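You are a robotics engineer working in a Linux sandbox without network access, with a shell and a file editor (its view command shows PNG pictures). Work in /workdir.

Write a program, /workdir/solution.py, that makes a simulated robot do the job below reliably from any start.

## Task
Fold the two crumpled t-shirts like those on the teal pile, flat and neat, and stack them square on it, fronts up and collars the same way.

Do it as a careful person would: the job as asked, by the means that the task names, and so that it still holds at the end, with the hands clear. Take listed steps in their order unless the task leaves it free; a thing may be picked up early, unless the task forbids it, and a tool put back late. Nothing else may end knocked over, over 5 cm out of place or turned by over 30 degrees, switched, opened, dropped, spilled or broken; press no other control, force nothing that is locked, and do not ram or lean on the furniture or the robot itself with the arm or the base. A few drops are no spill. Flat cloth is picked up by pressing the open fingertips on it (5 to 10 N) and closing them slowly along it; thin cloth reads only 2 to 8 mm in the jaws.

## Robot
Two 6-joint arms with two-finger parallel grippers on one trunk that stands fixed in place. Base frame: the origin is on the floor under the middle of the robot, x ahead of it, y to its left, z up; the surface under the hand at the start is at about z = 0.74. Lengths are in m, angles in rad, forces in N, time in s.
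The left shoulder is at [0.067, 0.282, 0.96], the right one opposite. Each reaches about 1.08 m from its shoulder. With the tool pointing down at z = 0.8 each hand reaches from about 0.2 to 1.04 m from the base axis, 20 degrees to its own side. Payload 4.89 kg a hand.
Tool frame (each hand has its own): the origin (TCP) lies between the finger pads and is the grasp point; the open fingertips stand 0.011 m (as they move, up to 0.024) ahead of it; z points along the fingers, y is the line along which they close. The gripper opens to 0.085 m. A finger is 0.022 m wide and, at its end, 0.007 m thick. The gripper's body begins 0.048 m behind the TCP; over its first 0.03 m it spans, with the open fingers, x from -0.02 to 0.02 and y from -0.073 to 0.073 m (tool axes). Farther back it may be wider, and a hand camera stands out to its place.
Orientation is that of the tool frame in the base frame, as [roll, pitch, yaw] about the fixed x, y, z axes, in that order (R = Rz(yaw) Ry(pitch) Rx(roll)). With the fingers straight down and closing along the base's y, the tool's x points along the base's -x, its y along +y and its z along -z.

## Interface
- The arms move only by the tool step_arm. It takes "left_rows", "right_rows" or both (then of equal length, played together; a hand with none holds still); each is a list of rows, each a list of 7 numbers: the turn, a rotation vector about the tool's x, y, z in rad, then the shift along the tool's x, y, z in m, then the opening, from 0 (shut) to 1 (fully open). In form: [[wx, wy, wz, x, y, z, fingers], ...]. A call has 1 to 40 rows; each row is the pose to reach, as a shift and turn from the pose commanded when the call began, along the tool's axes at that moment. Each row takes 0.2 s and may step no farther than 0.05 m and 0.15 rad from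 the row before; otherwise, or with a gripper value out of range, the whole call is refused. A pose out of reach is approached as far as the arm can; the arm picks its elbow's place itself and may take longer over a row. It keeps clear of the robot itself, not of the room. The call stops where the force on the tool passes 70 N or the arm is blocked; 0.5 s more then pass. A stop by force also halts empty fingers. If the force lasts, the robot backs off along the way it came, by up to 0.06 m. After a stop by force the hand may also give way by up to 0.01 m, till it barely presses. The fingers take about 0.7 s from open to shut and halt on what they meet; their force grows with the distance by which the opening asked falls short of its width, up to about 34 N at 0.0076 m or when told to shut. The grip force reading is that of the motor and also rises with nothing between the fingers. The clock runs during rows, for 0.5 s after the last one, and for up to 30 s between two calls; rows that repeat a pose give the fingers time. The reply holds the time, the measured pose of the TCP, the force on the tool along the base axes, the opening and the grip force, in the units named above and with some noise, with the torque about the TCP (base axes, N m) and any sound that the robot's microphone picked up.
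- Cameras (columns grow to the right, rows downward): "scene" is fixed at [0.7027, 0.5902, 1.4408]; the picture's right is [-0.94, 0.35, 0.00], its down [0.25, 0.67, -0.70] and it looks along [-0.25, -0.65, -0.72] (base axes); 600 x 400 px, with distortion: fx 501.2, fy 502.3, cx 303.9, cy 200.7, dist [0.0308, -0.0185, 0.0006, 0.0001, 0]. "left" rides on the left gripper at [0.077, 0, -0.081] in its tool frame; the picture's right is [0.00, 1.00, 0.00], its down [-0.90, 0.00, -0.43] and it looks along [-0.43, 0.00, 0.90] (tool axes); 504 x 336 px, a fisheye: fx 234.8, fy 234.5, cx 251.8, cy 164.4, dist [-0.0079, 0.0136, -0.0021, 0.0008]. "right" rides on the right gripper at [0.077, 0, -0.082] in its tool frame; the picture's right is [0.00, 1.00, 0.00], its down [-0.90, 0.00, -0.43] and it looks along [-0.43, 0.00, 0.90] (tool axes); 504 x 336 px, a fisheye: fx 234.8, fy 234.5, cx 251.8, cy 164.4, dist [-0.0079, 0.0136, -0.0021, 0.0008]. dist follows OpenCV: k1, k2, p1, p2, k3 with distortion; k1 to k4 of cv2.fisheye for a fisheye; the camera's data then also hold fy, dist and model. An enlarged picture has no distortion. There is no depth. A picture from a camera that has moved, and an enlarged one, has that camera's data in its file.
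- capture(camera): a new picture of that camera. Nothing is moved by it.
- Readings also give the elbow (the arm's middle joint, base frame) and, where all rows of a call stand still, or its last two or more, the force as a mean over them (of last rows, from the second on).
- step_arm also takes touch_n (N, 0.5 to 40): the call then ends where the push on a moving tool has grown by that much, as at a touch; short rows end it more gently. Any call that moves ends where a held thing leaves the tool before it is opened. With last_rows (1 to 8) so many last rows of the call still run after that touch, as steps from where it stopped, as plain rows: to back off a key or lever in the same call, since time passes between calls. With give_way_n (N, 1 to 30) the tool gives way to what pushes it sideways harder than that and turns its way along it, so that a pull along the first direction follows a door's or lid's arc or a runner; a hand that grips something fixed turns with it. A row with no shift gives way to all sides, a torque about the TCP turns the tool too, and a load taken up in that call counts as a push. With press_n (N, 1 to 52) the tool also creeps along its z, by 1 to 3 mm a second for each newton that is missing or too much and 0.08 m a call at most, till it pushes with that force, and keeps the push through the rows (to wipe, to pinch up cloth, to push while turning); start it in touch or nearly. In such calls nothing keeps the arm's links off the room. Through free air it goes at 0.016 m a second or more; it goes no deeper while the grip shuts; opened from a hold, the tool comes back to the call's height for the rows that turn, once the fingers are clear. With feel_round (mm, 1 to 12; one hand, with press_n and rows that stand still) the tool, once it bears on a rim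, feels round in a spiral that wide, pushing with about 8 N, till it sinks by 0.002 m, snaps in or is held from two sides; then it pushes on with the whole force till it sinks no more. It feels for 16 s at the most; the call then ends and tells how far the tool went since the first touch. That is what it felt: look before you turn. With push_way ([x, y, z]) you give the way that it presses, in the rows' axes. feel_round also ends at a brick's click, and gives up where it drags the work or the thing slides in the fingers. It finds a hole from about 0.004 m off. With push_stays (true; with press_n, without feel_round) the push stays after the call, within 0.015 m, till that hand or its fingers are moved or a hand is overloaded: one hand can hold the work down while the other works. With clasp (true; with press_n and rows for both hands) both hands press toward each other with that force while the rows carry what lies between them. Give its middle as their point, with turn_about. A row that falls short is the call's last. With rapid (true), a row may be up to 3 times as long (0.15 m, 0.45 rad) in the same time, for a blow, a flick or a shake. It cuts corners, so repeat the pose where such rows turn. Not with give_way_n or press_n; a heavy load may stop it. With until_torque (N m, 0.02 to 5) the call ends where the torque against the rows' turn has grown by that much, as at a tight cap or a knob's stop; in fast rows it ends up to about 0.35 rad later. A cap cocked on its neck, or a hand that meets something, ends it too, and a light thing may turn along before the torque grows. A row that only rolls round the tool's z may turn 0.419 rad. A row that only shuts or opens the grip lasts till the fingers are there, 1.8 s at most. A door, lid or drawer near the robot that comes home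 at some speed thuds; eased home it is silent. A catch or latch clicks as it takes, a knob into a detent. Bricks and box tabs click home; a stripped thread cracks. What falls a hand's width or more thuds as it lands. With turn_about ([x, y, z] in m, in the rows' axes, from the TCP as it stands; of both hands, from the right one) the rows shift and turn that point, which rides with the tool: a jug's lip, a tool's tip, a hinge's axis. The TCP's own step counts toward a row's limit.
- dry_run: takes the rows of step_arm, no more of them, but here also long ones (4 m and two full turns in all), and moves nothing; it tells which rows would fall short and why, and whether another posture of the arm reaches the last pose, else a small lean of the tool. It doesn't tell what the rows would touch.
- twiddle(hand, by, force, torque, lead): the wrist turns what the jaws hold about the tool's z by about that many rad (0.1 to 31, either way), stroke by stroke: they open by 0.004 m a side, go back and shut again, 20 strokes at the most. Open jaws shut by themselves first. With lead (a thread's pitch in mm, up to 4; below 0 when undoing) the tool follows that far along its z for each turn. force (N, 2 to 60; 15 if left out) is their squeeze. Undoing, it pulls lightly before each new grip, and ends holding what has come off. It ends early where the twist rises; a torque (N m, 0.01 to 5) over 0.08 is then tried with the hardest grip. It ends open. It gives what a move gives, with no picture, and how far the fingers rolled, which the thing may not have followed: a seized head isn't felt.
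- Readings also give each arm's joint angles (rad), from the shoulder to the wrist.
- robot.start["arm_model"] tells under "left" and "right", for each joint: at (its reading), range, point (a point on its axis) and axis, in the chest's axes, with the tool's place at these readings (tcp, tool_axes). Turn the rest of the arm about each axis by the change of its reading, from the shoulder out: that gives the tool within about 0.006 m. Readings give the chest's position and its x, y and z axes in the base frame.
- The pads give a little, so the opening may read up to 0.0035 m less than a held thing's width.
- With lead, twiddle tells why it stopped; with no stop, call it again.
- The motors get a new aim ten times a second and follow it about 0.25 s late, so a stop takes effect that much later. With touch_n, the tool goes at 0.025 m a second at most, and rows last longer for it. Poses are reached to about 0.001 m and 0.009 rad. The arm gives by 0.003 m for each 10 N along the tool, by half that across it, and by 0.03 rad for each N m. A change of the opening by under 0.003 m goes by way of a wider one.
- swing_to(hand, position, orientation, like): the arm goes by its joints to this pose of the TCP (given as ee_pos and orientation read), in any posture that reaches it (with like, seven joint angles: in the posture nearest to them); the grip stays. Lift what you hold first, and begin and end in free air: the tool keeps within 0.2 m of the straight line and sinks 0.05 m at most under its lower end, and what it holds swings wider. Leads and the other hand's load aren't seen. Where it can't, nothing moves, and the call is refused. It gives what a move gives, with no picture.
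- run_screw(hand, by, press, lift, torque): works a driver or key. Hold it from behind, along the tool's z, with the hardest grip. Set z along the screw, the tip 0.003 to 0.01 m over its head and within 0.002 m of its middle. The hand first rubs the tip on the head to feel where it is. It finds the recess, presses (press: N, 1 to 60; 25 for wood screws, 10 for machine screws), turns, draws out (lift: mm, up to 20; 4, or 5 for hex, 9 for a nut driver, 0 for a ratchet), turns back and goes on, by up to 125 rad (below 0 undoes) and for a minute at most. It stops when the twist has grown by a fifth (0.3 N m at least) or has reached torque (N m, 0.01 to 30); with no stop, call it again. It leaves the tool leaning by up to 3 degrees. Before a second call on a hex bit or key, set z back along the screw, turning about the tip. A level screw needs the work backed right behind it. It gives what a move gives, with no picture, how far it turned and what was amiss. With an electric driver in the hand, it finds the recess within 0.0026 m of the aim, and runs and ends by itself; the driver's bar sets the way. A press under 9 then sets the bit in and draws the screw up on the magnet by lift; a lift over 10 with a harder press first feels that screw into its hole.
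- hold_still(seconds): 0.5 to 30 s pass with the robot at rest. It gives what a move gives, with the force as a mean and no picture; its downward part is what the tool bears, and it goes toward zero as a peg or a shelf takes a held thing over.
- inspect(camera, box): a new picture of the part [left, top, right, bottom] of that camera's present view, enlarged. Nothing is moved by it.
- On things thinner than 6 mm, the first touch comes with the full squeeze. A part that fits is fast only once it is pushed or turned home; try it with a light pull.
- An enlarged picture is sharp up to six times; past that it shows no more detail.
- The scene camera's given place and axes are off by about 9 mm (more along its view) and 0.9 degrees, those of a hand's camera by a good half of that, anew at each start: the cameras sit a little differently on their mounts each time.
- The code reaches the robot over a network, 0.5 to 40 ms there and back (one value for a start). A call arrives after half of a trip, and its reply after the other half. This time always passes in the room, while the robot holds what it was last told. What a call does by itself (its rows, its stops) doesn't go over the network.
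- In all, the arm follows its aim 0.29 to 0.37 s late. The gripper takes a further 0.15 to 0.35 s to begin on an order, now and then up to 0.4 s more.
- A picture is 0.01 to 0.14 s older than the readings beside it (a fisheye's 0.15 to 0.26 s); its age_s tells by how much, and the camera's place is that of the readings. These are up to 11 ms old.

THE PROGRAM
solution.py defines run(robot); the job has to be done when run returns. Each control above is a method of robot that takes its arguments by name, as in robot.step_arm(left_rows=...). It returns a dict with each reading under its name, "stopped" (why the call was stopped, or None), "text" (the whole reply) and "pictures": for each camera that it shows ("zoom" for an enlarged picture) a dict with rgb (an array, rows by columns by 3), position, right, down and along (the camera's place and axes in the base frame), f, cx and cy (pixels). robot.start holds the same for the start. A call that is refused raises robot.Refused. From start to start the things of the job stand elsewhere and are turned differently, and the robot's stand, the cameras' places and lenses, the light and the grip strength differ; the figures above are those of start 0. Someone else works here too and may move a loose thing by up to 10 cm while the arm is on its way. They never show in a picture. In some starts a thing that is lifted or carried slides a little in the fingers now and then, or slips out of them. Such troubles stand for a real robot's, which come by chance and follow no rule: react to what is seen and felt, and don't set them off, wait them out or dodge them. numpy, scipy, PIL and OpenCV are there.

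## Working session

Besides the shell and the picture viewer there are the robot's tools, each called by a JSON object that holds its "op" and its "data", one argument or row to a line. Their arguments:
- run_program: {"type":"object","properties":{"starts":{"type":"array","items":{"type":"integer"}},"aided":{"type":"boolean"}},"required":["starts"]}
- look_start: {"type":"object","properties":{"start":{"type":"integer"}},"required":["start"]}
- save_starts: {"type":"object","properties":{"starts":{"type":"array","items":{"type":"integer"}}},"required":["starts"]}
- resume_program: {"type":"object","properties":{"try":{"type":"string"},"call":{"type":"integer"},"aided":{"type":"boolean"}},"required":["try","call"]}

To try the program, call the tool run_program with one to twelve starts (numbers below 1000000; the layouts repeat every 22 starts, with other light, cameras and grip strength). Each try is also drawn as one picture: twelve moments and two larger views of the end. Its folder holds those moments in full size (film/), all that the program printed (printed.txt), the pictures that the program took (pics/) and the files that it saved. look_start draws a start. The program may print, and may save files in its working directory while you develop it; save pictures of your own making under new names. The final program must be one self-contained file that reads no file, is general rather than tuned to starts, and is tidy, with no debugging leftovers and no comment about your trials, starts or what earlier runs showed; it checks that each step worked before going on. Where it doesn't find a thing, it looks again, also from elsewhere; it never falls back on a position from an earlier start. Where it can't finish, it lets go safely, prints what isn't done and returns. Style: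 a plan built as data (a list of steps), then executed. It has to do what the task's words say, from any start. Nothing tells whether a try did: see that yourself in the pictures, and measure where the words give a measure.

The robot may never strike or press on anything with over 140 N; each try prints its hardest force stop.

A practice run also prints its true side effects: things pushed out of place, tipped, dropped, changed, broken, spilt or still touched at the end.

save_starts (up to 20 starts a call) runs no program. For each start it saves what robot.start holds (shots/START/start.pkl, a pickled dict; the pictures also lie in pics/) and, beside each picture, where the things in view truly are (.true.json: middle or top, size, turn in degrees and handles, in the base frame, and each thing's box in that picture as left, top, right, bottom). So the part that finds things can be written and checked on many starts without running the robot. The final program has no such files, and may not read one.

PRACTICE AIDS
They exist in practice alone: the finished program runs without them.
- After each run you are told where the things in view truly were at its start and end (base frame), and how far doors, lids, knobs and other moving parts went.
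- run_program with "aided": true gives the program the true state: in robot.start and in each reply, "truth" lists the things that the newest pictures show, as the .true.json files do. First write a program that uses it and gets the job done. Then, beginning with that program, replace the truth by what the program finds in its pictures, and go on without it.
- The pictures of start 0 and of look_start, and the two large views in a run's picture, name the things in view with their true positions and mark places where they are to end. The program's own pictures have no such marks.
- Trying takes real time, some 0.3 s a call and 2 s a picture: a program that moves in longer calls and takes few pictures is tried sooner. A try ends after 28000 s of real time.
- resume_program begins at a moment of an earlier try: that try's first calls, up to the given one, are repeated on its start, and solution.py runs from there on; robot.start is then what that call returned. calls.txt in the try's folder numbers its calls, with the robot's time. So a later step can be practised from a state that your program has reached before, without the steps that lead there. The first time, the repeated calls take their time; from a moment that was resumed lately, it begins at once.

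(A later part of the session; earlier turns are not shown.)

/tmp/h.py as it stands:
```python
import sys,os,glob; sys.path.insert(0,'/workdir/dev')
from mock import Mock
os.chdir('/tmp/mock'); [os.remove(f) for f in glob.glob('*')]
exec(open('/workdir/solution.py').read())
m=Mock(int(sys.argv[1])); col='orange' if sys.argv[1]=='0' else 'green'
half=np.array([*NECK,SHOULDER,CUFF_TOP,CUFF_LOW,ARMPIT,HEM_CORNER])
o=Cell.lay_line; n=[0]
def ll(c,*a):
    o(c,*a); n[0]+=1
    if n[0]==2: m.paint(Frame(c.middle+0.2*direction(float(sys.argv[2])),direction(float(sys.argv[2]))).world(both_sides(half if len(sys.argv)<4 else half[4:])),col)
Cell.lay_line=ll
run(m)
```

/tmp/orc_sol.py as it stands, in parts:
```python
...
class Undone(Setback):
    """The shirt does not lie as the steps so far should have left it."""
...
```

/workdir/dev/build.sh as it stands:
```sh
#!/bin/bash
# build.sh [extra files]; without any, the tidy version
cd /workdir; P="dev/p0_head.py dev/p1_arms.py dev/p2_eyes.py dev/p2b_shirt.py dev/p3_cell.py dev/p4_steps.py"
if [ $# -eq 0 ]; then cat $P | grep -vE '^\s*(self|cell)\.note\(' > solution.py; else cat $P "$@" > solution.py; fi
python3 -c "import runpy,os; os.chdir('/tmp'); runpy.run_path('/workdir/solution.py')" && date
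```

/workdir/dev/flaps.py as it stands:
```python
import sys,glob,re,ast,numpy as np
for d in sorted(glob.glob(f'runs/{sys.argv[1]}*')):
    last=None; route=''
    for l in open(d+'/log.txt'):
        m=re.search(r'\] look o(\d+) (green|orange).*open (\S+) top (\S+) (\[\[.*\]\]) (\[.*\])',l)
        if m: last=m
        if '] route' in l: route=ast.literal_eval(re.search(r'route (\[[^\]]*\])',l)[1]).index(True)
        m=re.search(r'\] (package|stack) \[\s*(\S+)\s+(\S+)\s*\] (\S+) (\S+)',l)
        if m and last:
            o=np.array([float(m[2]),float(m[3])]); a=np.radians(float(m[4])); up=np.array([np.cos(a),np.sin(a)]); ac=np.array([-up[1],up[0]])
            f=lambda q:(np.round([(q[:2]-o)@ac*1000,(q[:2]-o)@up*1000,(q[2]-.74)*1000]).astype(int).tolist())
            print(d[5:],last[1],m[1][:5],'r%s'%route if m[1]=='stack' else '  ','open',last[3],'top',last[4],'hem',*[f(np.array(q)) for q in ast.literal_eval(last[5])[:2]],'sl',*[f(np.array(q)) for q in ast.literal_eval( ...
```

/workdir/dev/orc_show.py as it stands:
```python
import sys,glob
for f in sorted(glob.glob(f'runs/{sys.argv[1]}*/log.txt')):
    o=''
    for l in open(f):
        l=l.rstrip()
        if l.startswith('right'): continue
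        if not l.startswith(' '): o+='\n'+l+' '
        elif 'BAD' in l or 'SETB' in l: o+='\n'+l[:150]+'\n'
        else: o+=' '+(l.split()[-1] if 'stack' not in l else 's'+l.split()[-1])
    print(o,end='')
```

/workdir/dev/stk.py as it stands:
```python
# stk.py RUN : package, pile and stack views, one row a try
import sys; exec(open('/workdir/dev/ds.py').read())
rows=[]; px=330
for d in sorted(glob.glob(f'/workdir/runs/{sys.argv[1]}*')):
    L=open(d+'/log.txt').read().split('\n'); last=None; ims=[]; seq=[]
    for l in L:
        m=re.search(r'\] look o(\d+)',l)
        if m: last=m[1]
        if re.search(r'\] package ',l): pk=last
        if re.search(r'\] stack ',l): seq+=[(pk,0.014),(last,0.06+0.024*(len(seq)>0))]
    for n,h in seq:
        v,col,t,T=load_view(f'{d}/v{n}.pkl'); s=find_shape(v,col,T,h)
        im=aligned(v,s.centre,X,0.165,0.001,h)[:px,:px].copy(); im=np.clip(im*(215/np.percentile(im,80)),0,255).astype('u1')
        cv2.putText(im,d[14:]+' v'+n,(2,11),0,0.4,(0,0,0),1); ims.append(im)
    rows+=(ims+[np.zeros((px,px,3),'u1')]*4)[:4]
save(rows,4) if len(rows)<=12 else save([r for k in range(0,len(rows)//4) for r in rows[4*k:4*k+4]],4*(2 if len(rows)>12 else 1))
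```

{"op": "run_program", "data": {
  "starts": [3,5,10,13,14,18],
  "aided": true
}}

```text
start 3: the program ran to its end; ended at 3 s after 88 calls; force stops 0; side effects: none; picture: runs/024_start3/film.png
truly, at the start (base frame, m): orange t-shirt middle [0.516, 0.194, 0.774], its own corners (two of the hem, then the upper outer ends) [[0.437, 0.164, 0.742], [0.504, 0.195, 0.741], [0.58, 0.105, 0.741], [0.444, 0.245, 0.741]], the middle of its top edge [0.597, 0.191, 0.745], 18% lying open; green t-shirt middle [0.59, -0.167, 0.778], its own corners (two of the hem, then the upper outer ends) [[0.583, -0.213, 0.741], [0.565, -0.162, 0.742], [0.603, -0.081, 0.749], [0.641, -0.22, 0.741]], the middle of its top edge [0.576, -0.139, 0.813], 16% lying open; folded class t-shirt middle [0.38, -0.44, 0.771], turned -89.0 degrees; folded class t-shirt middle [0.39, -0.436, 0.75], turned -91.0 degrees
truly, at the end (base frame, m): orange t-shirt middle [0.516, 0.194, 0.774], its own corners (two of the hem, then the upper outer ends) [[0.437, 0.164, 0.742], [0.504, 0.195, 0.741], [0.58, 0.105, 0.741], [0.444, 0.245, 0.741]], the middle of its top edge [0.597, 0.191, 0.745], 18% lying open; green t-shirt middle [0.59, -0.167, 0.778], its own corners (two of the hem, then the upper outer ends) [[0.583, -0.213, 0.741], [0.565, -0.162, 0.742], [0.603, -0.081, 0.749], [0.641, -0.22, 0.741]], the middle of its top edge [0.576, -0.139, 0.813], 16% lying open; folded class t-shirt middle [0.38, -0.44, 0.771], turned -89.0 degrees; folded class t-shirt middle [0.39, -0.436, 0.75], turned -91.0 degrees

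start 5: the program ran to its end; ended at 3 s after 82 calls; force stops 0; side effects: none; picture: runs/024_start5/film.png
truly, at the start (base frame, m): orange t-shirt middle [0.583, 0.074, 0.774], its own corners (two of the hem, then the upper outer ends) [[0.499, 0.078, 0.742], [0.572, 0.08, 0.741], [0.607, -0.033, 0.741], [0.537, 0.149, 0.741]], the middle of its top edge [0.657, 0.04, 0.745], 18% lying open; green t-shirt middle [0.495, -0.251, 0.778], its own corners (two of the hem, then the upper outer ends) [[0.477, -0.294, 0.741], [0.472, -0.241, 0.742], [0.528, -0.171, 0.749], [0.532, -0.314, 0.741]], the middle of its top edge [0.488, -0.22, 0.813], 17% lying open
truly, at the end (base frame, m): orange t-shirt middle [0.583, 0.074, 0.774], its own corners (two of the hem, then the upper outer ends) [[0.499, 0.078, 0.742], [0.572, 0.08, 0.741], [0.607, -0.033, 0.741], [0.537, 0.149, 0.741]], the middle of its top edge [0.657, 0.04, 0.745], 18% lying open; green t-shirt middle [0.495, -0.251, 0.778], its own corners (two of the hem, then the upper outer ends) [[0.477, -0.294, 0.741], [0.472, -0.241, 0.742], [0.528, -0.171, 0.749], [0.532, -0.314, 0.741]], the middle of its top edge [0.488, -0.22, 0.813], 17% lying open

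start 10: the program ran to its end; ended at 3 s after 69 calls; force stops 0; side effects: none; picture: runs/024_start10/film.png
truly, at the start (base frame, m): orange t-shirt middle [0.595, 0.28, 0.774], its own corners (two of the hem, then the upper outer ends) [[0.513, 0.302, 0.742], [0.585, 0.288, 0.741], [0.595, 0.171, 0.741], [0.566, 0.364, 0.741]], the middle of its top edge [0.66, 0.231, 0.745], 18% lying open; green t-shirt middle [0.49, -0.066, 0.779], its own corners (two of the hem, then the upper outer ends) [[0.467, -0.107, 0.741], [0.468, -0.054, 0.742], [0.531, 0.009, 0.749], [0.519, -0.134, 0.741]], the middle of its top edge [0.486, -0.035, 0.813], 17% lying open; folded class t-shirt middle [0.38, -0.34, 0.771], turned -89.0 degrees
truly, at the end (base frame, m): orange t-shirt middle [0.595, 0.28, 0.774], its own corners (two of the hem, then the upper outer ends) [[0.513, 0.302, 0.742], [0.585, 0.288, 0.741], [0.595, 0.171, 0.741], [0.566, 0.364, 0.741]], the middle of its top edge [0.66, 0.231, 0.745], 18% lying open; green t-shirt middle [0.49, -0.066, 0.779], its own corners (two of the hem, then the upper outer ends) [[0.467, -0.107, 0.741], [0.468, -0.054, 0.742], [0.531, 0.009, 0.749], [0.519, -0.134, 0.741]], the middle of its top edge [0.486, -0.035, 0.813], 17% lying open; folded class t-shirt middle [0.38, -0.34, 0.771], turned -89.0 degrees

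start 13: the program ran to its end; ended at 4 s after 64 calls; force stops 0; side effects: none; picture: runs/024_start13/film.png
truly, at the start (base frame, m): orange t-shirt middle [0.78, 0.391, 0.774], its own corners (two of the hem, then the upper outer ends) [[0.706, 0.349, 0.742], [0.767, 0.39, 0.741], [0.857, 0.313, 0.741], [0.7, 0.43, 0.741]], the middle of its top edge [0.86, 0.402, 0.745], 19% lying open; green t-shirt middle [0.805, 0.034, 0.779], its own corners (two of the hem, then the upper outer ends) [[0.817, -0.011, 0.741], [0.78, 0.028, 0.742], [0.782, 0.117, 0.749], [0.873, 0.005, 0.741]], the middle of its top edge [0.78, 0.053, 0.813], 17% lying open; folded class t-shirt middle [0.58, -0.24, 0.771], turned -89.0 degrees; folded class t-shirt middle [0.59, -0.236, 0.75], turned -91.0 degrees
truly, at the end (base frame, m): orange t-shirt middle [0.78, 0.391, 0.774], its own corners (two of the hem, then the upper outer ends) [[0.706, 0.349, 0.742], [0.767, 0.39, 0.741], [0.857, 0.313, 0.741], [0.7, 0.43, 0.741]], the middle of its top edge [0.86, 0.402, 0.745], 19% lying open; green t-shirt middle [0.805, 0.034, 0.779], its own corners (two of the hem, then the upper outer ends) [[0.817, -0.011, 0.741], [0.78, 0.028, 0.742], [0.782, 0.117, 0.749], [0.873, 0.005, 0.741]], the middle of its top edge [0.78, 0.053, 0.813], 17% lying open; folded class t-shirt middle [0.58, -0.24, 0.771], turned -89.0 degrees; folded class t-shirt middle [0.59, -0.236, 0.75], turned -91.0 degrees

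start 14: the program ran to its end; ended at 3 s after 78 calls; force stops 0; side effects: none; picture: runs/024_start14/film.png
truly, at the start (base frame, m): orange t-shirt middle [0.794, 0.023, 0.774], its own corners (two of the hem, then the upper outer ends) [[0.709, 0.022, 0.742], [0.782, 0.028, 0.741], [0.823, -0.083, 0.741], [0.744, 0.096, 0.741]], the middle of its top edge [0.869, -0.008, 0.745], 19% lying open; green t-shirt middle [0.879, -0.287, 0.778], its own corners (two of the hem, then the upper outer ends) [[0.858, -0.329, 0.741], [0.856, -0.276, 0.742], [0.917, -0.21, 0.749], [0.911, -0.353, 0.741]], the middle of its top edge [0.873, -0.256, 0.813], 17% lying open; folded class t-shirt middle [0.68, -0.539, 0.771], turned -89.0 degrees; folded class t-shirt middle [0.69, -0.535, 0.75], turned -91.0 degrees
truly, at the end (base frame, m): orange t-shirt middle [0.794, 0.023, 0.774], its own corners (two of the hem, then the upper outer ends) [[0.709, 0.022, 0.742], [0.782, 0.028, 0.741], [0.823, -0.083, 0.741], [0.744, 0.096, 0.741]], the middle of its top edge [0.869, -0.008, 0.745], 19% lying open; green t-shirt middle [0.879, -0.287, 0.778], its own corners (two of the hem, then the upper outer ends) [[0.858, -0.329, 0.741], [0.856, -0.276, 0.742], [0.917, -0.21, 0.749], [0.911, -0.353, 0.741]], the middle of its top edge [0.873, -0.256, 0.813], 17% lying open; folded class t-shirt middle [0.68, -0.539, 0.771], turned -89.0 degrees; folded class t-shirt middle [0.69, -0.535, 0.75], turned -91.0 degrees

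start 18: the program ran to its end; ended at 4 s after 94 calls; force stops 0; side effects: none; picture: runs/024_start18/film.png
truly, at the start (base frame, m): orange t-shirt middle [0.862, 0.294, 0.774], its own corners (two of the hem, then the upper outer ends) [[0.779, 0.311, 0.742], [0.852, 0.301, 0.741], [0.869, 0.185, 0.741], [0.828, 0.376, 0.741]], the middle of its top edge [0.93, 0.249, 0.745], 18% lying open; green t-shirt middle [0.897, -0.099, 0.778], its own corners (two of the hem, then the upper outer ends) [[0.893, -0.145, 0.741], [0.871, -0.096, 0.742], [0.904, -0.013, 0.749], [0.951, -0.148, 0.741]], the middle of its top edge [0.88, -0.072, 0.813], 17% lying open; folded class t-shirt middle [0.68, -0.34, 0.771], turned -89.0 degrees; folded class t-shirt middle [0.69, -0.336, 0.75], turned -91.0 degrees
truly, at the end (base frame, m): orange t-shirt middle [0.862, 0.294, 0.774], its own corners (two of the hem, then the upper outer ends) [[0.779, 0.311, 0.742], [0.852, 0.301, 0.741], [0.869, 0.185, 0.741], [0.828, 0.376, 0.741]], the middle of its top edge [0.93, 0.249, 0.745], 18% lying open; green t-shirt middle [0.897, -0.099, 0.778], its own corners (two of the hem, then the upper outer ends) [[0.893, -0.145, 0.741], [0.871, -0.096, 0.742], [0.904, -0.013, 0.749], [0.951, -0.148, 0.741]], the middle of its top edge [0.88, -0.072, 0.813], 17% lying open; folded class t-shirt middle [0.68, -0.34, 0.771], turned -89.0 degrees; folded class t-shirt middle [0.69, -0.336, 0.75], turned -91.0 degrees
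```

```bash
cd /workdir; python3 dev/orc_show.py 024; dev/build.sh dev/dbg.py;  python3 dev/h.py 14 0 | head -n 8 | cut -c1-200; head -n 40 /tmp/mock/log.txt | cut -c1-200
```

```text
0.38 -0.54 [0.503 0.   ]  sp30 s3 sp30 s2
0.48 -0.49 [0.56 0.  ]  sp30 s0 sp30 s0
0.38 -0.24 [0.503 0.155]  sp0 s0 sp0 s0
0.43 -0.34 [0.553 0.055]  sp0 s0 sp0 s0
0.53 -0.39 [0.58  0.005]  sp10 s0 sp15 s0
0.58 -0.39 [0.63  0.005]  sp20 s0 sp25 s0
0.68 -0.24 [0.73  0.155]  sp5 s0 sp10 s0
0.63 -0.34 [0.68  0.055]  sp20 s0 sp20 s0
0.53 -0.49 [0.58 0.  ]  sp35 s0 sp35 s0
0.58 -0.24 [0.63  0.155]  sp0 s0 sp0 s0
0.43 -0.54 [0.553 0.   ]  sp35 s1
   BAD stack1 7 left hand would fall short: row 2 (row 2: the arm would meet the other arm; short by 0.09 m and 0.157 rad; another posture of the arm 
 sp35 s1
0.68 -0.44 [0.73 0.  ]  sp15H s0 sp15H s0
0.38 -0.44 [0.503 0.   ]  sp0 s3 sp5 s3
0.68 -0.54 [0.73 0.  ]  sp15H s0 sp15H s0
0.48 -0.59 [0.56 0.  ]  sp0H s0 sp0H s0
0.58 -0.44 [0.63 0.  ]  sp35 s0 sp35 s0
0.48 -0.34 [0.56  0.055]  sp0 s0 sp0 s0
0.63 -0.59 [0.68 0.  ]  sp0H s0 sp5H s0
0.68 -0.34 [0.73  0.055]  sp35 s0 sp35 s0
0.53 -0.54 [0.58 0.  ]  sp0H s0 sp0H s0
0.48 -0.44 [0.56 0.  ]  sp15 s0 sp15 s0
0.38 -0.34 [0.503 0.055]  sp0 s2 sp0 s2
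0.43 -0.44 [0.553 0.   ]  sp10 s1 sp10 s1
0.58 -0.49 [0.63 0.  ]  sp0H s0 sp0H s0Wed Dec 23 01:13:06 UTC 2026
setback: the left hand does not reach over the pile
setback: the left hand does not reach over the pile
setback: the left hand does not reach over the pile
setback: the orange shirt is not to be seen
setback: the orange shirt is not to be seen
setback: the orange shirt is not to be seen
setback: the orange shirt is not to be seen
setback: the orange shirt is not to be seen
0 s: find the pile and the shirts
[c15 8s/9] survey {'teal': array([ 0.6930761 , -0.49373273]), 'green': array([ 0.88404215, -0.28586964]), 'orange': array([0.79121453, 0.01751252])} {'near': 0.488, 'far': 1.186, 'left': 0.64600000000
8 s: put the second shirt aside
[c17 9s/9] look o01 orange [0.789 0.04 ] area 0.0232 len 0.237 True  None None
[c19 14s/9] carried  |l [0.788, 0.506, 0.06] F[-0.1, -0.3, 0.2] o0.004 |r [0.45, -0.42, 0.36] F[-0.8, -0.1, 0.1] o0.085
16 s: lay the first shirt flat
[c22 17s/10] look o02 green [ 0.899 -0.284] area 0.0259 len 0.209 True  None None
[c22 17s/10] see collar None hem None
[c22 17s/10] move line  |l [0.45, 0.42, 0.36] F[-0.1, -0.3, 0.2] o0.07 |r [0.792, -0.315, 0.462] F[-0.8, -0.1, 0.1] o0.085
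[c23 19s/10] over {'right': (array([ 0.953, -0.354]), array([-64.,   0.,   0.]))}  |l [0.45, 0.42, 0.36] F[-0.1, -0.3, 0.2] o0.07 |r [0.953, -0.354, 0.004] F[-0.8, -0.1, 0.1] o0.042
[c24 22s/10] pinched  |l [0.45, 0.42, 0.36] F[-0.1, -0.3, 0.2] o0.07 |r [0.944, -0.358, 0.005] F[-0.8, -0.1, 0.1] o0.004
[c25 27s/10] carried  |l [0.45, 0.42, 0.36] F[-0.1, -0.3, 0.2] o0.07 |r [0.733, -0.23, 0.016] F[-0.8, -0.1, 0.1] o0.004
[c30 32s/10] look o03 green [ 0.725 -0.007] area 0.1345 len 0.483 True  None None
[c30 32s/10] see collar 0.0026 hem (0.0004, [1.0, 0.99], 30, [0.0, 0.0], False)
[c30 32s/11] move shoulders  |l [0.45, 0.42, 0.36] F[-0.1, -0.3, 0.2] o0.085 |r [0.65, -0.104, 0.498] F[-0.8, -0.1, 0.1] o0.085
[c31 34s/11] over {'left': (array([0.776, 0.196]), array([-60.,   0.,   0.])), 'right': (array([ 0.927, -0.063]), array([120.,   0.,   0.]))}  |l [0.776, 0.197, 0.004] F[-0.1, -0.3, 0.2] o0.0360000000
[c32 37s/11] pinched  |l [0.76, 0.187, 0.005] F[-0.1, -0.3, 0.2] o0.004 |r [0.911, -0.072, 0.005] F[-0.8, -0.1, 0.1] o0.004
[c33 38s/11] carried  |l [0.733, 0.145, 0.447] F[-0.1, -0.3, 0.2] o0.004 |r [0.733, -0.145, 0.447] F[-0.8, -0.1, 0.1] o0.004
[c34 39s/11] carried  |l [0.733, 0.175, 0.447] F[-0.1, -0.3, 0.2] o0.004 |r [0.733, -0.175, 0.447] F[-0.8, -0.1, 0.1] o0.004
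[c35 43s/11] carried  |l [0.878, 0.172, 0.012] F[-0.1, -0.3, 0.2] o0.004 |r [0.878, -0.172, 0.012] F[-0.8, -0.1, 0.1] o0.004
[c38 46s/11] look o04 green [ 0.732 -0.003] area 0.1373 len 0.490 True  None None
[c38 46s/11] see collar 0.0016 hem (0.0021, [0.98, 0.98], 1, [0.001, 0.004], False)
46 s: fold one side of the first shirt
[c38 46s/11] body [ 0.946 -0.001] 0.5 0.0024 low [-0.426, -0.425, -0.424] sides [[0.144, 0.234, 0.156, 0.155, 0.154], [-0.146, -0.237, -0.155, -0.154, -0.155]] top [-0.014, 0.003, -0.008, 0.002, -0.01
[c39 49s/11] over {'right': (array([0.54 , 0.142]), array([1., 0., 0.])), 'left': (array([0.81 , 0.221]), array([1., 0., 0.]))}  |l [0.81, 0.221, 0.004] F[-0.1, -0.3, 0.2] o0.038 |r [0.54, 0.142, 0.00
[c40 51s/11] pinched  |l [0.81, 0.202, 0.005] F[-0.1, -0.3, 0.2] o0.004 |r [0.54, 0.126, 0.005] F[-0.8, -0.1, 0.1] o0.004
[c41 51s/11] route [True, False, False, False]  |l [0.81, 0.202, 0.005] F[-0.1, -0.3, 0.2] o0.004 |r [0.54, 0.126, 0.005] F[-0.8, -0.1, 0.1] o0.004
[c42 54s/12] carried  |l [0.813, -0.03, 0.018] F[-0.1, -0.3, 0.2] o0.004 |r [0.541, 0.042, 0.018] F[-0.8, -0.1, 0.1] o0.004
56 s: fold the other side of the first shirt
[c45 58s/12] look o05 green [ 0.733 -0.038] area 0.1053 len 0.469 True  None None
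[c45 58s/12] body [0.948 0.001] 0.3 0.001 low [-0.424, -0.426, -0.425] sides [[0.091, 0.092, 0.092, 0.091, 0.091], [-0.141, -0.232, -0.153, -0.152, -0.152]] top [-0.017, 0.001, -0.011, 0.001, -0.021]
[c46 60s/12] over {'left': (array([ 0.546, -0.146]), array([0., 0., 0.])), 'right': (array([ 0.816, -0.223]), array([0., 0., 0.]))}  |l [0.546, -0.146, 0.004] F[-0.1, -0.3, 0.2] o0.032 |r [0.816, -0.2
[c47 63s/12] pinched  |l [0.546, -0.13, 0.005] F[-0.1, -0.3, 0.2] o0.004 |r [0.816, -0.204, 0.005] F[-0.8, -0.1, 0.1] o0.004
[c48 63s/12] route [True, False, False, False]  |l [0.546, -0.13, 0.005] F[-0.1, -0.3, 0.2] o0.004 |r [0.816, -0.204, 0.005] F[-0.8, -0.1, 0.1] o0.004
[c49 65s/12] carried  |l [0.546, -0.05, 0.018] F[-0.1, -0.3, 0.2] o0.004 |r [0.814, 0.028, 0.018] F[-0.8, -0.1, 0.1] o0.004
67 s: fold the first shirt in half
[c52 69s/12] look o06 green [ 0.731 -0.   ] area 0.0750 len 0.445 True  None None
[c52 69s/12] body [0.948 0.   ] 0.2 0.0008 low [-0.426, -0.426, -0.425] sides [[0.091, 0.092, 0.092, 0.09, 0.091], [-0.092, -0.091, -0.091, -0.091, -0.09]] top [-0.023, 0.0, -0.011, 0.0, -0.021]
[c53 71s/12] over {'left': (array([0.533, 0.065]), array([-90.,   0.,   0.])), 'right': (array([ 0.532, -0.067]), array([90.,  0.,  0.]))}  |l [0.533, 0.065, 0.007] F[-0.1, -0.3, 0.2] o0.0360000000000
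[c54 73s/12] pinched  |l [0.551, 0.065, 0.008] F[-0.1, -0.3, 0.2] o0.004 |r [0.55, -0.067, 0.008] F[-0.8, -0.1, 0.1] o0.004
```

```bash
cd /workdir; cat > dev/force.py <<'E'
_check = check_stack
def check_stack(cell, shirt):
    _check(cell, shirt)
    if cell.home and len(cell.stacked) == 2 and shirt.stackings == 1:
        cell.stacked.pop(); raise Undone("forced")
TIME_LIMIT = 540
E
dev/build.sh dev/dbg.py dev/force.py; mkdir -p dev/v25; cp dev/p*.py dev/v25/
```

```text
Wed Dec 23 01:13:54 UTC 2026
```

{"op": "run_program", "data": {
  "starts": [31,47,62,24,32,22],
  "aided": true
}}

```text
start 31: the program ran to its end; ended at 554 s after 253 calls; force stops 0; side effects: class pile was pushed out of place; picture: runs/025_start31/film.png
truly, at the start (base frame, m): orange t-shirt middle [0.828, 0.02, 0.774], its own corners (two of the hem, then the upper outer ends) [[0.749, -0.011, 0.742], [0.815, 0.021, 0.741], [0.894, -0.067, 0.741], [0.754, 0.069, 0.741]], the middle of its top edge [0.909, 0.02, 0.745], 18% lying open; green t-shirt middle [0.764, -0.281, 0.778], its own corners (two of the hem, then the upper outer ends) [[0.752, -0.326, 0.741], [0.739, -0.275, 0.742], [0.785, -0.197, 0.749], [0.809, -0.339, 0.741]], the middle of its top edge [0.752, -0.252, 0.813], 17% lying open; folded class t-shirt middle [0.63, -0.589, 0.771], turned -89.0 degrees; folded class t-shirt middle [0.64, -0.585, 0.75], turned -91.0 degrees
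truly, at the end (base frame, m): orange t-shirt middle [0.687, 0.083, 0.756], its own corners (two of the hem, then the upper outer ends) [[0.652, 0.314, 0.749], [0.636, 0.214, 0.741], [0.714, -0.017, 0.746], [0.763, 0.035, 0.741]], the middle of its top edge [0.658, -0.074, 0.749], 37% lying open; green t-shirt middle [0.619, -0.465, 0.792], its own corners (two of the hem, then the upper outer ends) [[0.734, -0.393, 0.782], [0.732, -0.53, 0.793], [0.632, -0.537, 0.791], [0.632, -0.417, 0.789]], the middle of its top edge [0.725, -0.469, 0.788], 28% lying open; folded class t-shirt middle [0.619, -0.473, 0.771], turned -92.0 degrees; folded class t-shirt middle [0.631, -0.467, 0.75], turned -91.0 degrees
the green shirt lies 13 mm and -0 degrees off the pile, and juts out by 10 mm
setback: the pile is not back in its place
setback: the pile is not back in its place
setback: the cloth has slipped from a hand
the orange shirt lies 15 mm and 1 degrees off the pile, and juts out by 11 mm
setback: forced
setback: the time is up
not done: lay the second shirt flat; fold one side of the second shirt; fold the other side of the second shirt; fold the second shirt in half; turn the second shirt to suit the pile; have the pile within reach; lay the second shirt on the pile; check the second shirt on the pile; have the pile in its place

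start 47: the program ran to its end; ended at 534 s after 276 calls; force stops 0; side effects: none; picture: runs/025_start47/film.png
truly, at the start (base frame, m): orange t-shirt middle [0.516, 0.194, 0.774], its own corners (two of the hem, then the upper outer ends) [[0.437, 0.164, 0.742], [0.504, 0.195, 0.741], [0.58, 0.105, 0.741], [0.444, 0.245, 0.741]], the middle of its top edge [0.597, 0.191, 0.745], 18% lying open; green t-shirt middle [0.59, -0.167, 0.778], its own corners (two of the hem, then the upper outer ends) [[0.583, -0.213, 0.741], [0.565, -0.162, 0.742], [0.603, -0.081, 0.749], [0.641, -0.22, 0.741]], the middle of its top edge [0.576, -0.139, 0.813], 16% lying open; folded class t-shirt middle [0.38, -0.44, 0.771], turned -89.0 degrees; folded class t-shirt middle [0.39, -0.436, 0.75], turned -91.0 degrees
truly, at the end (base frame, m): orange t-shirt middle [0.366, -0.438, 0.816], its own corners (two of the hem, then the upper outer ends) [[0.458, -0.4, 0.811], [0.458, -0.496, 0.806], [0.4, -0.403, 0.831], [0.357, -0.387, 0.81]], the middle of its top edge [0.478, -0.423, 0.792], 26% lying open; green t-shirt middle [0.371, -0.439, 0.792], its own corners (two of the hem, then the upper outer ends) [[0.473, -0.389, 0.786], [0.459, -0.496, 0.788], [0.407, -0.382, 0.801], [0.394, -0.473, 0.787]], the middle of its top edge [0.484, -0.439, 0.783], 28% lying open; folded class t-shirt middle [0.38, -0.44, 0.771], turned -89.0 degrees; folded class t-shirt middle [0.39, -0.436, 0.75], turned -91.0 degrees
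the green shirt lies 5 mm and 6 degrees off the pile, and juts out by 53 mm
setback: it does not lie neat and square on the pile
the green shirt lies 8 mm and 0 degrees off the pile, and juts out by 7 mm
the orange shirt lies 1 mm and 0 degrees off the pile, and juts out by 12 mm
done

start 62: the program ran to its end; ended at 377 s after 183 calls; force stops 0; side effects: none; picture: runs/025_start62/film.png
truly, at the start (base frame, m): orange t-shirt middle [0.862, 0.294, 0.774], its own corners (two of the hem, then the upper outer ends) [[0.779, 0.311, 0.742], [0.852, 0.301, 0.741], [0.869, 0.185, 0.741], [0.828, 0.376, 0.741]], the middle of its top edge [0.93, 0.249, 0.745], 18% lying open; green t-shirt middle [0.897, -0.099, 0.778], its own corners (two of the hem, then the upper outer ends) [[0.893, -0.145, 0.741], [0.871, -0.096, 0.742], [0.904, -0.013, 0.749], [0.951, -0.148, 0.741]], the middle of its top edge [0.88, -0.072, 0.813], 17% lying open; folded class t-shirt middle [0.68, -0.34, 0.771], turned -89.0 degrees; folded class t-shirt middle [0.69, -0.336, 0.75], turned -91.0 degrees
truly, at the end (base frame, m): orange t-shirt middle [0.681, -0.338, 0.819], its own corners (two of the hem, then the upper outer ends) [[0.792, -0.271, 0.809], [0.774, -0.398, 0.809], [0.731, -0.336, 0.816], [0.684, -0.355, 0.817]], the middle of its top edge [0.789, -0.328, 0.797], 28% lying open; green t-shirt middle [0.684, -0.335, 0.793], its own corners (two of the hem, then the upper outer ends) [[0.782, -0.248, 0.784], [0.8, -0.391, 0.783], [0.704, -0.383, 0.794], [0.698, -0.272, 0.793]], the middle of its top edge [0.791, -0.33, 0.786], 28% lying open; folded class t-shirt middle [0.68, -0.34, 0.771], turned -89.0 degrees; folded class t-shirt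 middle [0.69, -0.336, 0.75], turned -91.0 degrees
the green shirt lies 17 mm and 2 degrees off the pile, and juts out by 16 mm
the orange shirt lies 10 mm and -1 degrees off the pile, and juts out by 11 mm
done

start 24: the program ran to its end; ended at 607 s after 281 calls; force stops 0; side effects: none; picture: runs/025_start24/film.png
truly, at the start (base frame, m): orange t-shirt middle [0.689, 0.056, 0.774], its own corners (two of the hem, then the upper outer ends) [[0.612, 0.022, 0.742], [0.677, 0.056, 0.741], [0.758, -0.029, 0.741], [0.614, 0.103, 0.741]], the middle of its top edge [0.77, 0.058, 0.745], 18% lying open; green t-shirt middle [0.742, -0.196, 0.778], its own corners (two of the hem, then the upper outer ends) [[0.739, -0.242, 0.741], [0.717, -0.194, 0.742], [0.746, -0.11, 0.749], [0.798, -0.244, 0.741]], the middle of its top edge [0.725, -0.17, 0.813], 17% lying open; folded class t-shirt middle [0.53, -0.49, 0.771], turned -89.0 degrees; folded class t-shirt middle [0.54, -0.486, 0.75], turned -91.0 degrees
truly, at the end (base frame, m): orange t-shirt middle [0.532, -0.489, 0.819], its own corners (two of the hem, then the upper outer ends) [[0.627, -0.412, 0.813], [0.635, -0.532, 0.81], [0.532, -0.534, 0.815], [0.581, -0.467, 0.815]], the middle of its top edge [0.633, -0.485, 0.799], 26% lying open; green t-shirt middle [0.537, -0.49, 0.794], its own corners (two of the hem, then the upper outer ends) [[0.645, -0.414, 0.781], [0.635, -0.551, 0.787], [0.552, -0.554, 0.796], [0.562, -0.424, 0.796]], the middle of its top edge [0.646, -0.494, 0.781], 27% lying open; folded class t-shirt middle [0.53, -0.49, 0.771], turned -89.0 degrees; folded class t-shirt middle [0.54, -0.486, 0.75], turned -91.0 degrees
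the green shirt lies 19 mm and -0 degrees off the pile, and juts out by 11 mm
the orange shirt lies 11 mm and 0 degrees off the pile, and juts out by 9 mm
done

start 32: the program ran to its end; ended at 440 s after 246 calls; force stops 0; side effects: none; picture: runs/025_start32/film.png
truly, at the start (base frame, m): orange t-shirt middle [0.595, 0.28, 0.774], its own corners (two of the hem, then the upper outer ends) [[0.513, 0.302, 0.742], [0.585, 0.288, 0.741], [0.595, 0.171, 0.741], [0.566, 0.364, 0.741]], the middle of its top edge [0.66, 0.231, 0.745], 18% lying open; green t-shirt middle [0.49, -0.066, 0.779], its own corners (two of the hem, then the upper outer ends) [[0.467, -0.107, 0.741], [0.468, -0.054, 0.742], [0.531, 0.009, 0.749], [0.519, -0.134, 0.741]], the middle of its top edge [0.486, -0.035, 0.813], 17% lying open; folded class t-shirt middle [0.38, -0.34, 0.771], turned -89.0 degrees; folded class t-shirt middle [0.39, -0.336, 0.75], turned -91.0 degrees
truly, at the end (base frame, m): orange t-shirt middle [0.373, -0.34, 0.816], its own corners (two of the hem, then the upper outer ends) [[0.478, -0.279, 0.802], [0.463, -0.416, 0.802], [0.386, -0.296, 0.829], [0.386, -0.345, 0.807]], the middle of its top edge [0.481, -0.349, 0.793], 28% lying open; green t-shirt middle [0.371, -0.341, 0.792], its own corners (two of the hem, then the upper outer ends) [[0.496, -0.289, 0.785], [0.488, -0.408, 0.786], [0.371, -0.407, 0.792], [0.38, -0.274, 0.79]], the middle of its top edge [0.476, -0.348, 0.789], 28% lying open; folded class t-shirt middle [0.38, -0.34, 0.771], turned -89.0 degrees; folded class t-shirt middle [0.39, -0.336, 0.75], turned -91.0 degrees
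the green shirt lies 19 mm and -3 degrees off the pile, and juts out by 16 mm
setback: a hand did not get to the cloth
setback: a hand did not get to the cloth
setback: a hand did not get to the cloth
setback: a hand did not get to the cloth
setback: a hand did not get to the cloth
setback: a hand did not get to the cloth
setback: a hand did not get to the cloth
setback: a hand did not get to the cloth
setback: a hand did not get to the cloth
setback: a hand did not get to the cloth
setback: a hand did not get to the cloth
setback: a hand did not get to the cloth
setback: a hand did not get to the cloth
setback: a hand did not get to the cloth
setback: a hand did not get to the cloth
setback: a hand did not get to the cloth
setback: a hand did not get to the cloth
setback: a hand did not get to the cloth
setback: a hand did not get to the cloth
setback: a hand did not get to the cloth
setback: a hand did not get to the cloth
setback: a hand did not get to the cloth
setback: a hand did not get to the cloth
setback: a hand did not get to the cloth
the orange shirt lies 5 mm and -2 degrees off the pile, and juts out by 13 mm
done

start 22: the program ran to its end; ended at 545 s after 244 calls; force stops 0; side effects: none; picture: runs/025_start22/film.png
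truly, at the start (base frame, m): orange t-shirt middle [0.715, 0.226, 0.774], its own corners (two of the hem, then the upper outer ends) [[0.632, 0.208, 0.742], [0.702, 0.229, 0.741], [0.765, 0.129, 0.741], [0.65, 0.287, 0.741]], the middle of its top edge [0.794, 0.212, 0.745], 19% lying open; green t-shirt middle [0.68, -0.065, 0.779], its own corners (two of the hem, then the upper outer ends) [[0.685, -0.111, 0.741], [0.655, -0.068, 0.742], [0.67, 0.021, 0.749], [0.743, -0.103, 0.741]], the middle of its top edge [0.659, -0.042, 0.813], 17% lying open; folded class t-shirt middle [0.48, -0.34, 0.771], turned -89.0 degrees; folded class t-shirt middle [0.49, -0.336, 0.75], turned -91.0 degrees
truly, at the end (base frame, m): orange t-shirt middle [0.585, 0.096, 0.757], its own corners (two of the hem, then the upper outer ends) [[0.5, 0.092, 0.742], [0.614, -0.123, 0.743], [0.631, -0.032, 0.741], [0.57, 0.313, 0.766]], the middle of its top edge [0.55, 0.121, 0.742], 37% lying open; green t-shirt middle [0.481, -0.336, 0.796], its own corners (two of the hem, then the upper outer ends) [[0.586, -0.263, 0.789], [0.582, -0.439, 0.793], [0.519, -0.399, 0.794], [0.516, -0.302, 0.803]], the middle of its top edge [0.587, -0.33, 0.786], 28% lying open; folded class t-shirt middle [0.48, -0.34, 0.771], turned -89.0 degrees; folded class t-shirt middle [0.49, -0.336, 0.75], turned -91.0 degrees
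the green shirt lies 14 mm and 0 degrees off the pile, and juts out by 21 mm
setback: the time is up
not done: lay the second shirt flat; fold one side of the second shirt; fold the other side of the second shirt; fold the second shirt in half; turn the second shirt to suit the pile; have the pile within reach; lay the second shirt on the pile; check the second shirt on the pile; have the pile in its place
```

```bash
cd /workdir; python3 dev/flaps.py 025 | grep -v packa; python3 dev/stk.py 025; grep -H -E 'setback|STOP|juts' runs/025*/log.txt | cut -c1-220; for d in runs/025*; do echo $d $(grep -o '\] move [a-z]*' $d/log.txt | cut -d' ' -f3 | tr '\n' ' '); done
```

```text
025_start22 31 stack r0 open 0.28 top 0.819 hem [69, -11, 49] [-106, -20, 53] sl [-65, -82, 54] [32, -82, 63] neck [2, -12, 46] 0.0077
025_start24 17 stack r0 open 0.27 top 0.816 hem [74, -11, 40] [-62, -23, 46] sl [-63, -107, 59] [66, -94, 58] neck [-5, -11, 40] 0.0061
025_start24 38 stack r0 open 0.26 top 0.843 hem [74, -23, 73] [-46, -20, 70] sl [-44, -123, 75] [21, -71, 75] neck [1, -20, 59] 0.0059
025_start31 14 stack r0 open 0.28 top 0.816 hem [71, -10, 43] [-68, -8, 57] sl [-74, -110, 51] [44, -111, 49] neck [-7, -16, 47] 0.0057
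025_start31 33 stack r0 open 0.27 top 0.839 hem [79, -13, 60] [-55, -5, 60] sl [-56, -108, 72] [79, -105, 71] neck [-2, -17, 59] 0.0058
025_start32 14 stack r1 open 0.28 top 0.815 hem [54, -1, 46] [-64, -5, 48] sl [-66, -123, 52] [67, -118, 50] neck [-5, -17, 49] 0.0089
025_start32 49 stack r2 open 0.28 top 0.844 hem [68, -18, 62] [-70, -31, 62] sl [49, -110, 89] [0, -109, 67] neck [-2, -14, 53] 0.0067
025_start47 13 stack r1 open 0.27 top 0.826 hem [70, -24, 46] [-55, -23, 48] sl [-50, -111, 50] [69, -95, 55] neck [9, -4, 43] 0.0124
025_start47 29 stack r1 open 0.28 top 0.821 hem [48, -19, 47] [-58, -31, 51] sl [55, -81, 59] [-34, -101, 48] neck [-3, -4, 43] 0.004
025_start47 39 stack r3 open 0.26 top 0.849 hem [37, -27, 71] [-59, -29, 66] sl [35, -85, 91] [52, -128, 70] neck [14, -8, 52] 0.0054
025_start62 15 stack r0 open 0.28 top 0.816 hem [82, -18, 44] [-59, -11, 41] sl [-45, -103, 57] [66, -103, 55] neck [1, -12, 45] 0.005
025_start62 26 stack r0 open 0.28 top 0.841 hem [63, -10, 69] [-64, -28, 69] sl [-2, -71, 76] [-21, -118, 77] neck [6, -13, 57] 0.0068
runs/025_start22/log.txt:the green shirt lies 14 mm and 0 degrees off the pile, and juts out by 21 mm
runs/025_start22/log.txt:setback: the time is up
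runs/025_start24/log.txt:the green shirt lies 19 mm and -0 degrees off the pile, and juts out by 11 mm
runs/025_start24/log.txt:the orange shirt lies 11 mm and 0 degrees off the pile, and juts out by 9 mm
runs/025_start31/log.txt:the green shirt lies 13 mm and -0 degrees off the pile, and juts out by 10 mm
runs/025_start31/log.txt:setback: the pile is not back in its place
runs/025_start31/log.txt:setback: the pile is not back in its place
runs/025_start31/log.txt:setback: the cloth has slipped from a hand
runs/025_start31/log.txt:the orange shirt lies 15 mm and 1 degrees off the pile, and juts out by 11 mm
runs/025_start31/log.txt:setback: forced
runs/025_start31/log.txt:setback: the time is up
runs/025_start32/log.txt:[c103 213s/0] STOP stopped in row 7 (left hand): the arm was blocked (arm near the other arm); the commanded pose is now the measured one [0.2931, -0.2735, 0.8431] [0.2941, -0.4068, 0.8444]
runs/025_start32/log.txt:the green shirt lies 19 mm and -3 degrees off the pile, and juts out by 16 mm
runs/025_start32/log.txt:setback: a hand did not get to the cloth
runs/025_start32/log.txt:[c140 293s/0] STOP stopped in row 4 (left hand): the arm was blocked (arm near the other arm); the commanded pose is now the measured one [0.5083, -0.0043, 1.0872] [0.536, -0.2586, 1.0375]
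runs/025_start32/log.txt:setback: a hand did not get to the cloth
runs/025_start32/log.txt:setback: a hand did not get to the cloth
runs/025_start32/log.txt:setback: a hand did not get to the cloth
runs/025_start32/log.txt:setback: a hand did not get to the cloth
runs/025_start32/log.txt:setback: a hand did not get to the cloth
runs/025_start32/log.txt:setback: a hand did not get to the cloth
runs/025_start32/log.txt:[c158 316s/0] STOP stopped in row 4 (left hand): the arm was blocked (arm near the other arm); the commanded pose is now the measured one [0.5074, -0.0134, 1.0832] [0.544, -0.2527, 1.029]
runs/025_start32/log.txt:setback: a hand did not get to the cloth
runs/025_start32/log.txt:setback: a hand did not get to the cloth
runs/025_start32/log.txt:setback: a hand did not get to the cloth
runs/025_start32/log.txt:setback: a hand did not get to the cloth
runs/025_start32/log.txt:setback: a hand did not get to the cloth
runs/025_start32/log.txt:setback: a hand did not get to the cloth
runs/025_start32/log.txt:[c176 338s/0] STOP stopped in row 4 (left hand): the arm was blocked (arm near the other arm); the commanded pose is now the measured one [0.5031, -0.0236, 1.0718] [0.5505, -0.2405, 1.0223]
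runs/025_start32/log.txt:setback: a hand did not get to the cloth
runs/025_start32/log.txt:setback: a hand did not get to the cloth
runs/025_start32/log.txt:setback: a hand did not get to the cloth
runs/025_start32/log.txt:setback: a hand did not get to the cloth
runs/025_start32/log.txt:setback: a hand did not get to the cloth
runs/025_start32/log.txt:setback: a hand did not get to the cloth
runs/025_start32/log.txt:[c194 359s/0] STOP stopped in row 4 (left hand): the arm was blocked (arm near the other arm); the commanded pose is now the measured one [0.4875, -0.0446, 1.0313] [0.5815, -0.2032, 0.995]
runs/025_start32/log.txt:setback: a hand did not get to the cloth
runs/025_start32/log.txt:setback: a hand did not get to the cloth
runs/025_start32/log.txt:[c200 366s/0] STOP stopped in row 4 (left hand): the arm was blocked (arm near the other arm); the commanded pose is now the measured one [0.4965, -0.0294, 1.0598] [0.5592, -0.2321, 1.0172]
runs/025_start32/log.txt:setback: a hand did not get to the cloth
runs/025_start32/log.txt:[c203 370s/0] STOP stopped in row 4 (left hand): the arm was blocked (arm near the other arm); the commanded pose is now the measured one [0.5062, -0.0301, 1.0708] [0.5498, -0.2403, 1.0241]
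runs/025_start32/log.txt:setback: a hand did not get to the cloth
runs/025_start32/log.txt:setback: a hand did not get to the cloth
runs/025_start32/log.txt:the orange shirt lies 5 mm and -2 degrees off the pile, and juts out by 13 mm
runs/025_start47/log.txt:[c97 188s/0] STOP stopped in row 5 (left hand): the arm was blocked (arm near the other arm); the commanded pose is now the measured one [0.3006, -0.3729, 0.8377] [0.3056, -0.5057, 0.8361]
runs/025_start47/log.txt:the green shirt lies 5 mm and 6 degrees off the pile, and juts out by 53 mm
runs/025_start47/log.txt:setback: it does not lie neat and square on the pile
runs/025_start47/log.txt:[c202 401s/0] STOP stopped in row 5 (left hand): the arm was blocked (arm near the other arm); the commanded pose is now the measured one [0.3002, -0.3726, 0.8384] [0.3046, -0.5077, 0.8386]
runs/025_start47/log.txt:the green shirt lies 8 mm and 0 degrees off the pile, and juts out by 7 mm
runs/025_start47/log.txt:the orange shirt lies 1 mm and 0 degrees off the pile, and juts out by 12 mm
runs/025_start62/log.txt:the green shirt lies 17 mm and 2 degrees off the pile, and juts out by 16 mm
runs/025_start62/log.txt:the orange shirt lies 10 mm and -1 degrees off the pile, and juts out by 11 mm
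runs/025_start22 line line ends shoulders hem hem hem shoulders hem hem line ends shoulders hem hem hem corners hem hem line ends corners hem line
runs/025_start24 line line ends hem hem hem corners shoulders hem line line ends corners hem hem shoulders hem hem hem line ends shoulders hem
runs/025_start31 line line ends shoulders hem line line ends shoulders line ends shoulders hem line line
runs/025_start32 line line ends shoulders hem hem line line ends shoulders
runs/025_start47 line line ends corners hem line line ends corners line ends shoulders line shoulders hem
runs/025_start62 line line ends shoulders hem shoulders hem line line ends hem
```

```bash
cd /workdir; grep -n -E 'slid|\] pile|pile|setback|STOP' runs/025_start31/log.txt | cut -c1-220; tail -n 22 runs/025_start31/log.txt | cut -c1-230
```

```text
1:0 s: find the pile and the shirts
65:156 s: turn the first shirt to suit the pile
68:170 s: have the pile within reach
70:[c85 172s/1133] pile [ 0.744 -0.586] 1.1 0.0031  |l [0.453, 0.42, 0.36] F[0.4, -0.6, -0.2] o0.0852 |r [0.687, -0.579, 0.302] F[-0.4, -0.6, 0.5] o0.0851
71:[c87 190s/1163] slid  |l [0.451, 0.42, 0.361] F[-0.8, -0.7, -0.3] o0.0852 |r [0.619, -0.374, -0.003] F[1.1, 0.2, -0.2] o0.0851
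73:[c91 194s/1169] pile [ 0.733 -0.272] 3.4 0.004  |l [0.45, 0.42, 0.359] F[0.8, 0.5, 0.3] o0.0852 |r [0.668, -0.278, 0.296] F[0.8, 0.2, 0.3] o0.0851
74:194 s: lay the first shirt on the pile
83:213 s: check the first shirt on the pile
85:the green shirt lies 13 mm and -0 degrees off the pile, and juts out by 10 mm
88:215 s: have the pile in its place
89:[c105 224s/1486] slid stopped in row 4 (right hand): the force on the tool changed by as muc |l [0.448, 0.422, 0.361] F[-0.1, 0.6, 0.6] o0.0363 |r [0.614, -0.266, -0.002] F[-0.1, -0.4, -0.2] o0.085
91:[c109 228s/1500] pile [ 0.733 -0.362] 2.6 0.0  |l [0.45, 0.421, 0.36] F[-0.1, 0.2, 0.5] o0.0363 |r [0.669, -0.365, 0.301] F[-0.6, -1.0, -0.1] o0.0853
92:setback: the pile is not back in its place
93:228 s: have the pile in its place
94:[c111 238s/1641] slid stopped in row 5 (right hand): the force on the tool changed by as muc |l [0.45, 0.42, 0.36] F[0.5, 0.1, 0.0] o0.0363 |r [0.616, -0.4, -0.001] F[0.6, 0.6, 0.3] o0.0847
96:[c115 242s/1654] pile [ 0.736 -0.499] 1.6 0.0  |l [0.45, 0.42, 0.36] F[-0.3, -1.1, 0.7] o0.0363 |r [0.672, -0.504, 0.295] F[1.0, -1.1, -0.3] o0.0853
97:setback: the pile is not back in its place
98:242 s: have the pile in its place
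99:[c117 251s/1743] slid  |l [0.45, 0.42, 0.36] F[-0.2, -0.4, -0.5] o0.0363 |r [0.625, -0.488, 0.0] F[-0.4, 3.8, 8.1] o0.0865
101:[c121 255s/1759] pile [ 0.74  -0.584] 1.0 0.0  |l [0.45, 0.421, 0.361] F[0.3, -0.1, -0.6] o0.0363 |r [0.686, -0.588, 0.302] F[-0.2, 0.2, 0.7] o0.0854
130:setback: the cloth has slipped from a hand
184:435 s: turn the second shirt to suit the pile
187:449 s: have the pile within reach
189:[c210 451s/3375] pile [ 0.74  -0.586] 0.6 0.0  |l [0.45, 0.42, 0.359] F[0.7, 0.8, -0.7] o0.0237 |r [0.694, -0.588, 0.299] F[0.4, -0.5, 0.4] o0.085
190:[c212 469s/3510] slid  |l [0.451, 0.42, 0.36] F[1.0, -0.9, 0.6] o0.0237 |r [0.621, -0.371, -0.005] F[-0.1, -0.9, 0.5] o0.085
192:[c216 473s/3515] pile [ 0.735 -0.261] 2.2 0.0  |l [0.45, 0.42, 0.359] F[0.6, -0.2, -0.1] o0.0237 |r [0.678, -0.271, 0.301] F[0.0, 0.2, 0.3] o0.085
193:473 s: lay the second shirt on the pile
202:492 s: check the second shirt on the pile
204:the orange shirt lies 15 mm and 1 degrees off the pile, and juts out by 11 mm
207:setback: forced
209:[c230 503s/3756] slid stopped in row 4 (right hand): the force on the tool changed by as muc |l [0.454, 0.42, 0.356] F[-0.7, 0.3, -0.4] o0.0361 |r [0.615, -0.235, -0.0] F[-0.1, -1.0, 0.0] o0.0853
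223:setback: the time is up
224:[c250 551s/4123] slid stopped in row 5 (right hand): the force on the tool changed by as muc |l [0.451, 0.43, 0.359] F[-0.1, 0.0, 0.2] o0.042 |r [0.618, -0.369, -0.002] F[-0.8, -0.3, 1.2] o0.0853
225:not done: lay the second shirt flat; fold one side of the second shirt; fold the other side of the second shirt; fold the second shirt in half; turn the second shirt to suit the pile; have the pile within reach; lay 
the orange shirt lies 15 mm and 1 degrees off the pile, and juts out by 11 mm
[c227 494s/3685] stack [ 0.748 -0.256] 2.8 0.0058 low [-0.217, -0.222, -0.219] sides [[0.096, 0.091, 0.084], [-0.095, -0.088, -0.087]] top [-0.013, -0.002, -0.023, -0.018, -0.023]
[c227 494s/3685] scene stack  |l [0.444, 0.421, 0.363] F[0.4, -0.3, -0.5] o0.0361 |r [0.67, -0.267, 0.3] F[0.1, -0.2, 0.2] o0.0853
setback: forced
494 s: lay the second shirt flat
[c230 503s/3756] slid stopped in row 4 (right hand): the force on the tool changed by as muc |l [0.454, 0.42, 0.356] F[-0.7, 0.3, -0.4] o0.0361 |r [0.615, -0.235, -0.0] F[-0.1, -1.0, 0.0] o0.0853
[c234 506s/3770] look o34 orange [ 0.63  -0.333] area 0.0499 len 0.300 True open 0.27 top 0.839 [[0.732, -0.242, 0.8], [0.744, -0.374, 0.8], [0.641, -0.378, 0.812], [0.639, -0.244, 0.811]] [0.73, -0.323, 0.798]
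[c234 506s/3770] see collar None hem None
[c234 506s/3770] move line  |l [0.451, 0.42, 0.36] F[0.5, 0.4, 0.0] o0.0361 |r [0.681, -0.257, 0.447] F[0.4, -0.2, -0.1] o0.0853
[c236 508s/3773] look o35 orange [ 0.63  -0.324] area 0.0399 len 0.274 True open 0.27 top 0.839 [[0.732, -0.242, 0.8], [0.744, -0.374, 0.8], [0.641, -0.378, 0.812], [0.639, -0.244, 0.811]] [0.73, -0.323, 0.798]
[c239 516s/3827] over {'right': (array([ 0.634, -0.325]), array([0., 0., 0.]))}  |l [0.45, 0.42, 0.36] F[-1.0, 0.2, -0.9] o0.0361 |r [0.635, -0.321, 0.064] F[0.8, 0.4, 1.2] o0.0425
[c240 519s/3888] pinched  |l [0.45, 0.42, 0.36] F[0.5, 0.1, 0.1] o0.0361 |r [0.634, -0.316, 0.058] F[-0.4, -1.7, 4.1] o0.0043
[c241 524s/3952] carried  |l [0.45, 0.42, 0.36] F[0.8, -0.3, 0.2] o0.0361 |r [0.68, -0.141, 0.014] F[0.5, 0.3, 0.7] o0.0038
[c244 528s/3978] look o36 orange [ 0.646 -0.009] area 0.0410 len 0.322 True open 0.29 top 0.8 [[0.578, 0.143, 0.742], [0.655, 0.124, 0.753], [0.684, -0.065, 0.756], [0.698, 0.052, 0.752]] [0.752, -0.086, 0.764]
[c244 528s/3978] see collar None hem None
[c244 528s/3978] move line  |l [0.646, 0.066, 0.449] F[-1.0, -0.7, -0.1] o0.0853 |r [0.451, -0.418, 0.355] F[0.2, -0.2, 0.6] o0.0415
[c245 531s/3984] over {'left': (array([0.583, 0.117]), array([-75.,   0.,   0.]))}  |l [0.591, 0.122, 0.01] F[0.5, -1.0, -0.1] o0.0417 |r [0.448, -0.42, 0.364] F[-0.3, -1.0, -0.7] o0.0415
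[c246 534s/4005] pinched  |l [0.593, 0.12, 0.005] F[1.7, 1.1, 7.9] o0.0051 |r [0.448, -0.42, 0.364] F[0.0, 0.3, -0.4] o0.0415
[c247 538s/4044] carried  |l [0.683, 0.312, 0.015] F[-0.8, -0.6, 0.6] o0.0042 |r [0.448, -0.42, 0.364] F[1.0, 0.5, 0.3] o0.0415
setback: the time is up
[c250 551s/4123] slid stopped in row 5 (right hand): the force on the tool changed by as muc |l [0.451, 0.43, 0.359] F[-0.1, 0.0, 0.2] o0.042 |r [0.618, -0.369, -0.002] F[-0.8, -0.3, 1.2] o0.0853
not done: lay the second shirt flat; fold one side of the second shirt; fold the other side of the second shirt; fold the second shirt in half; turn the second shirt to suit the pile; have the pile within reach; lay the second shi
```

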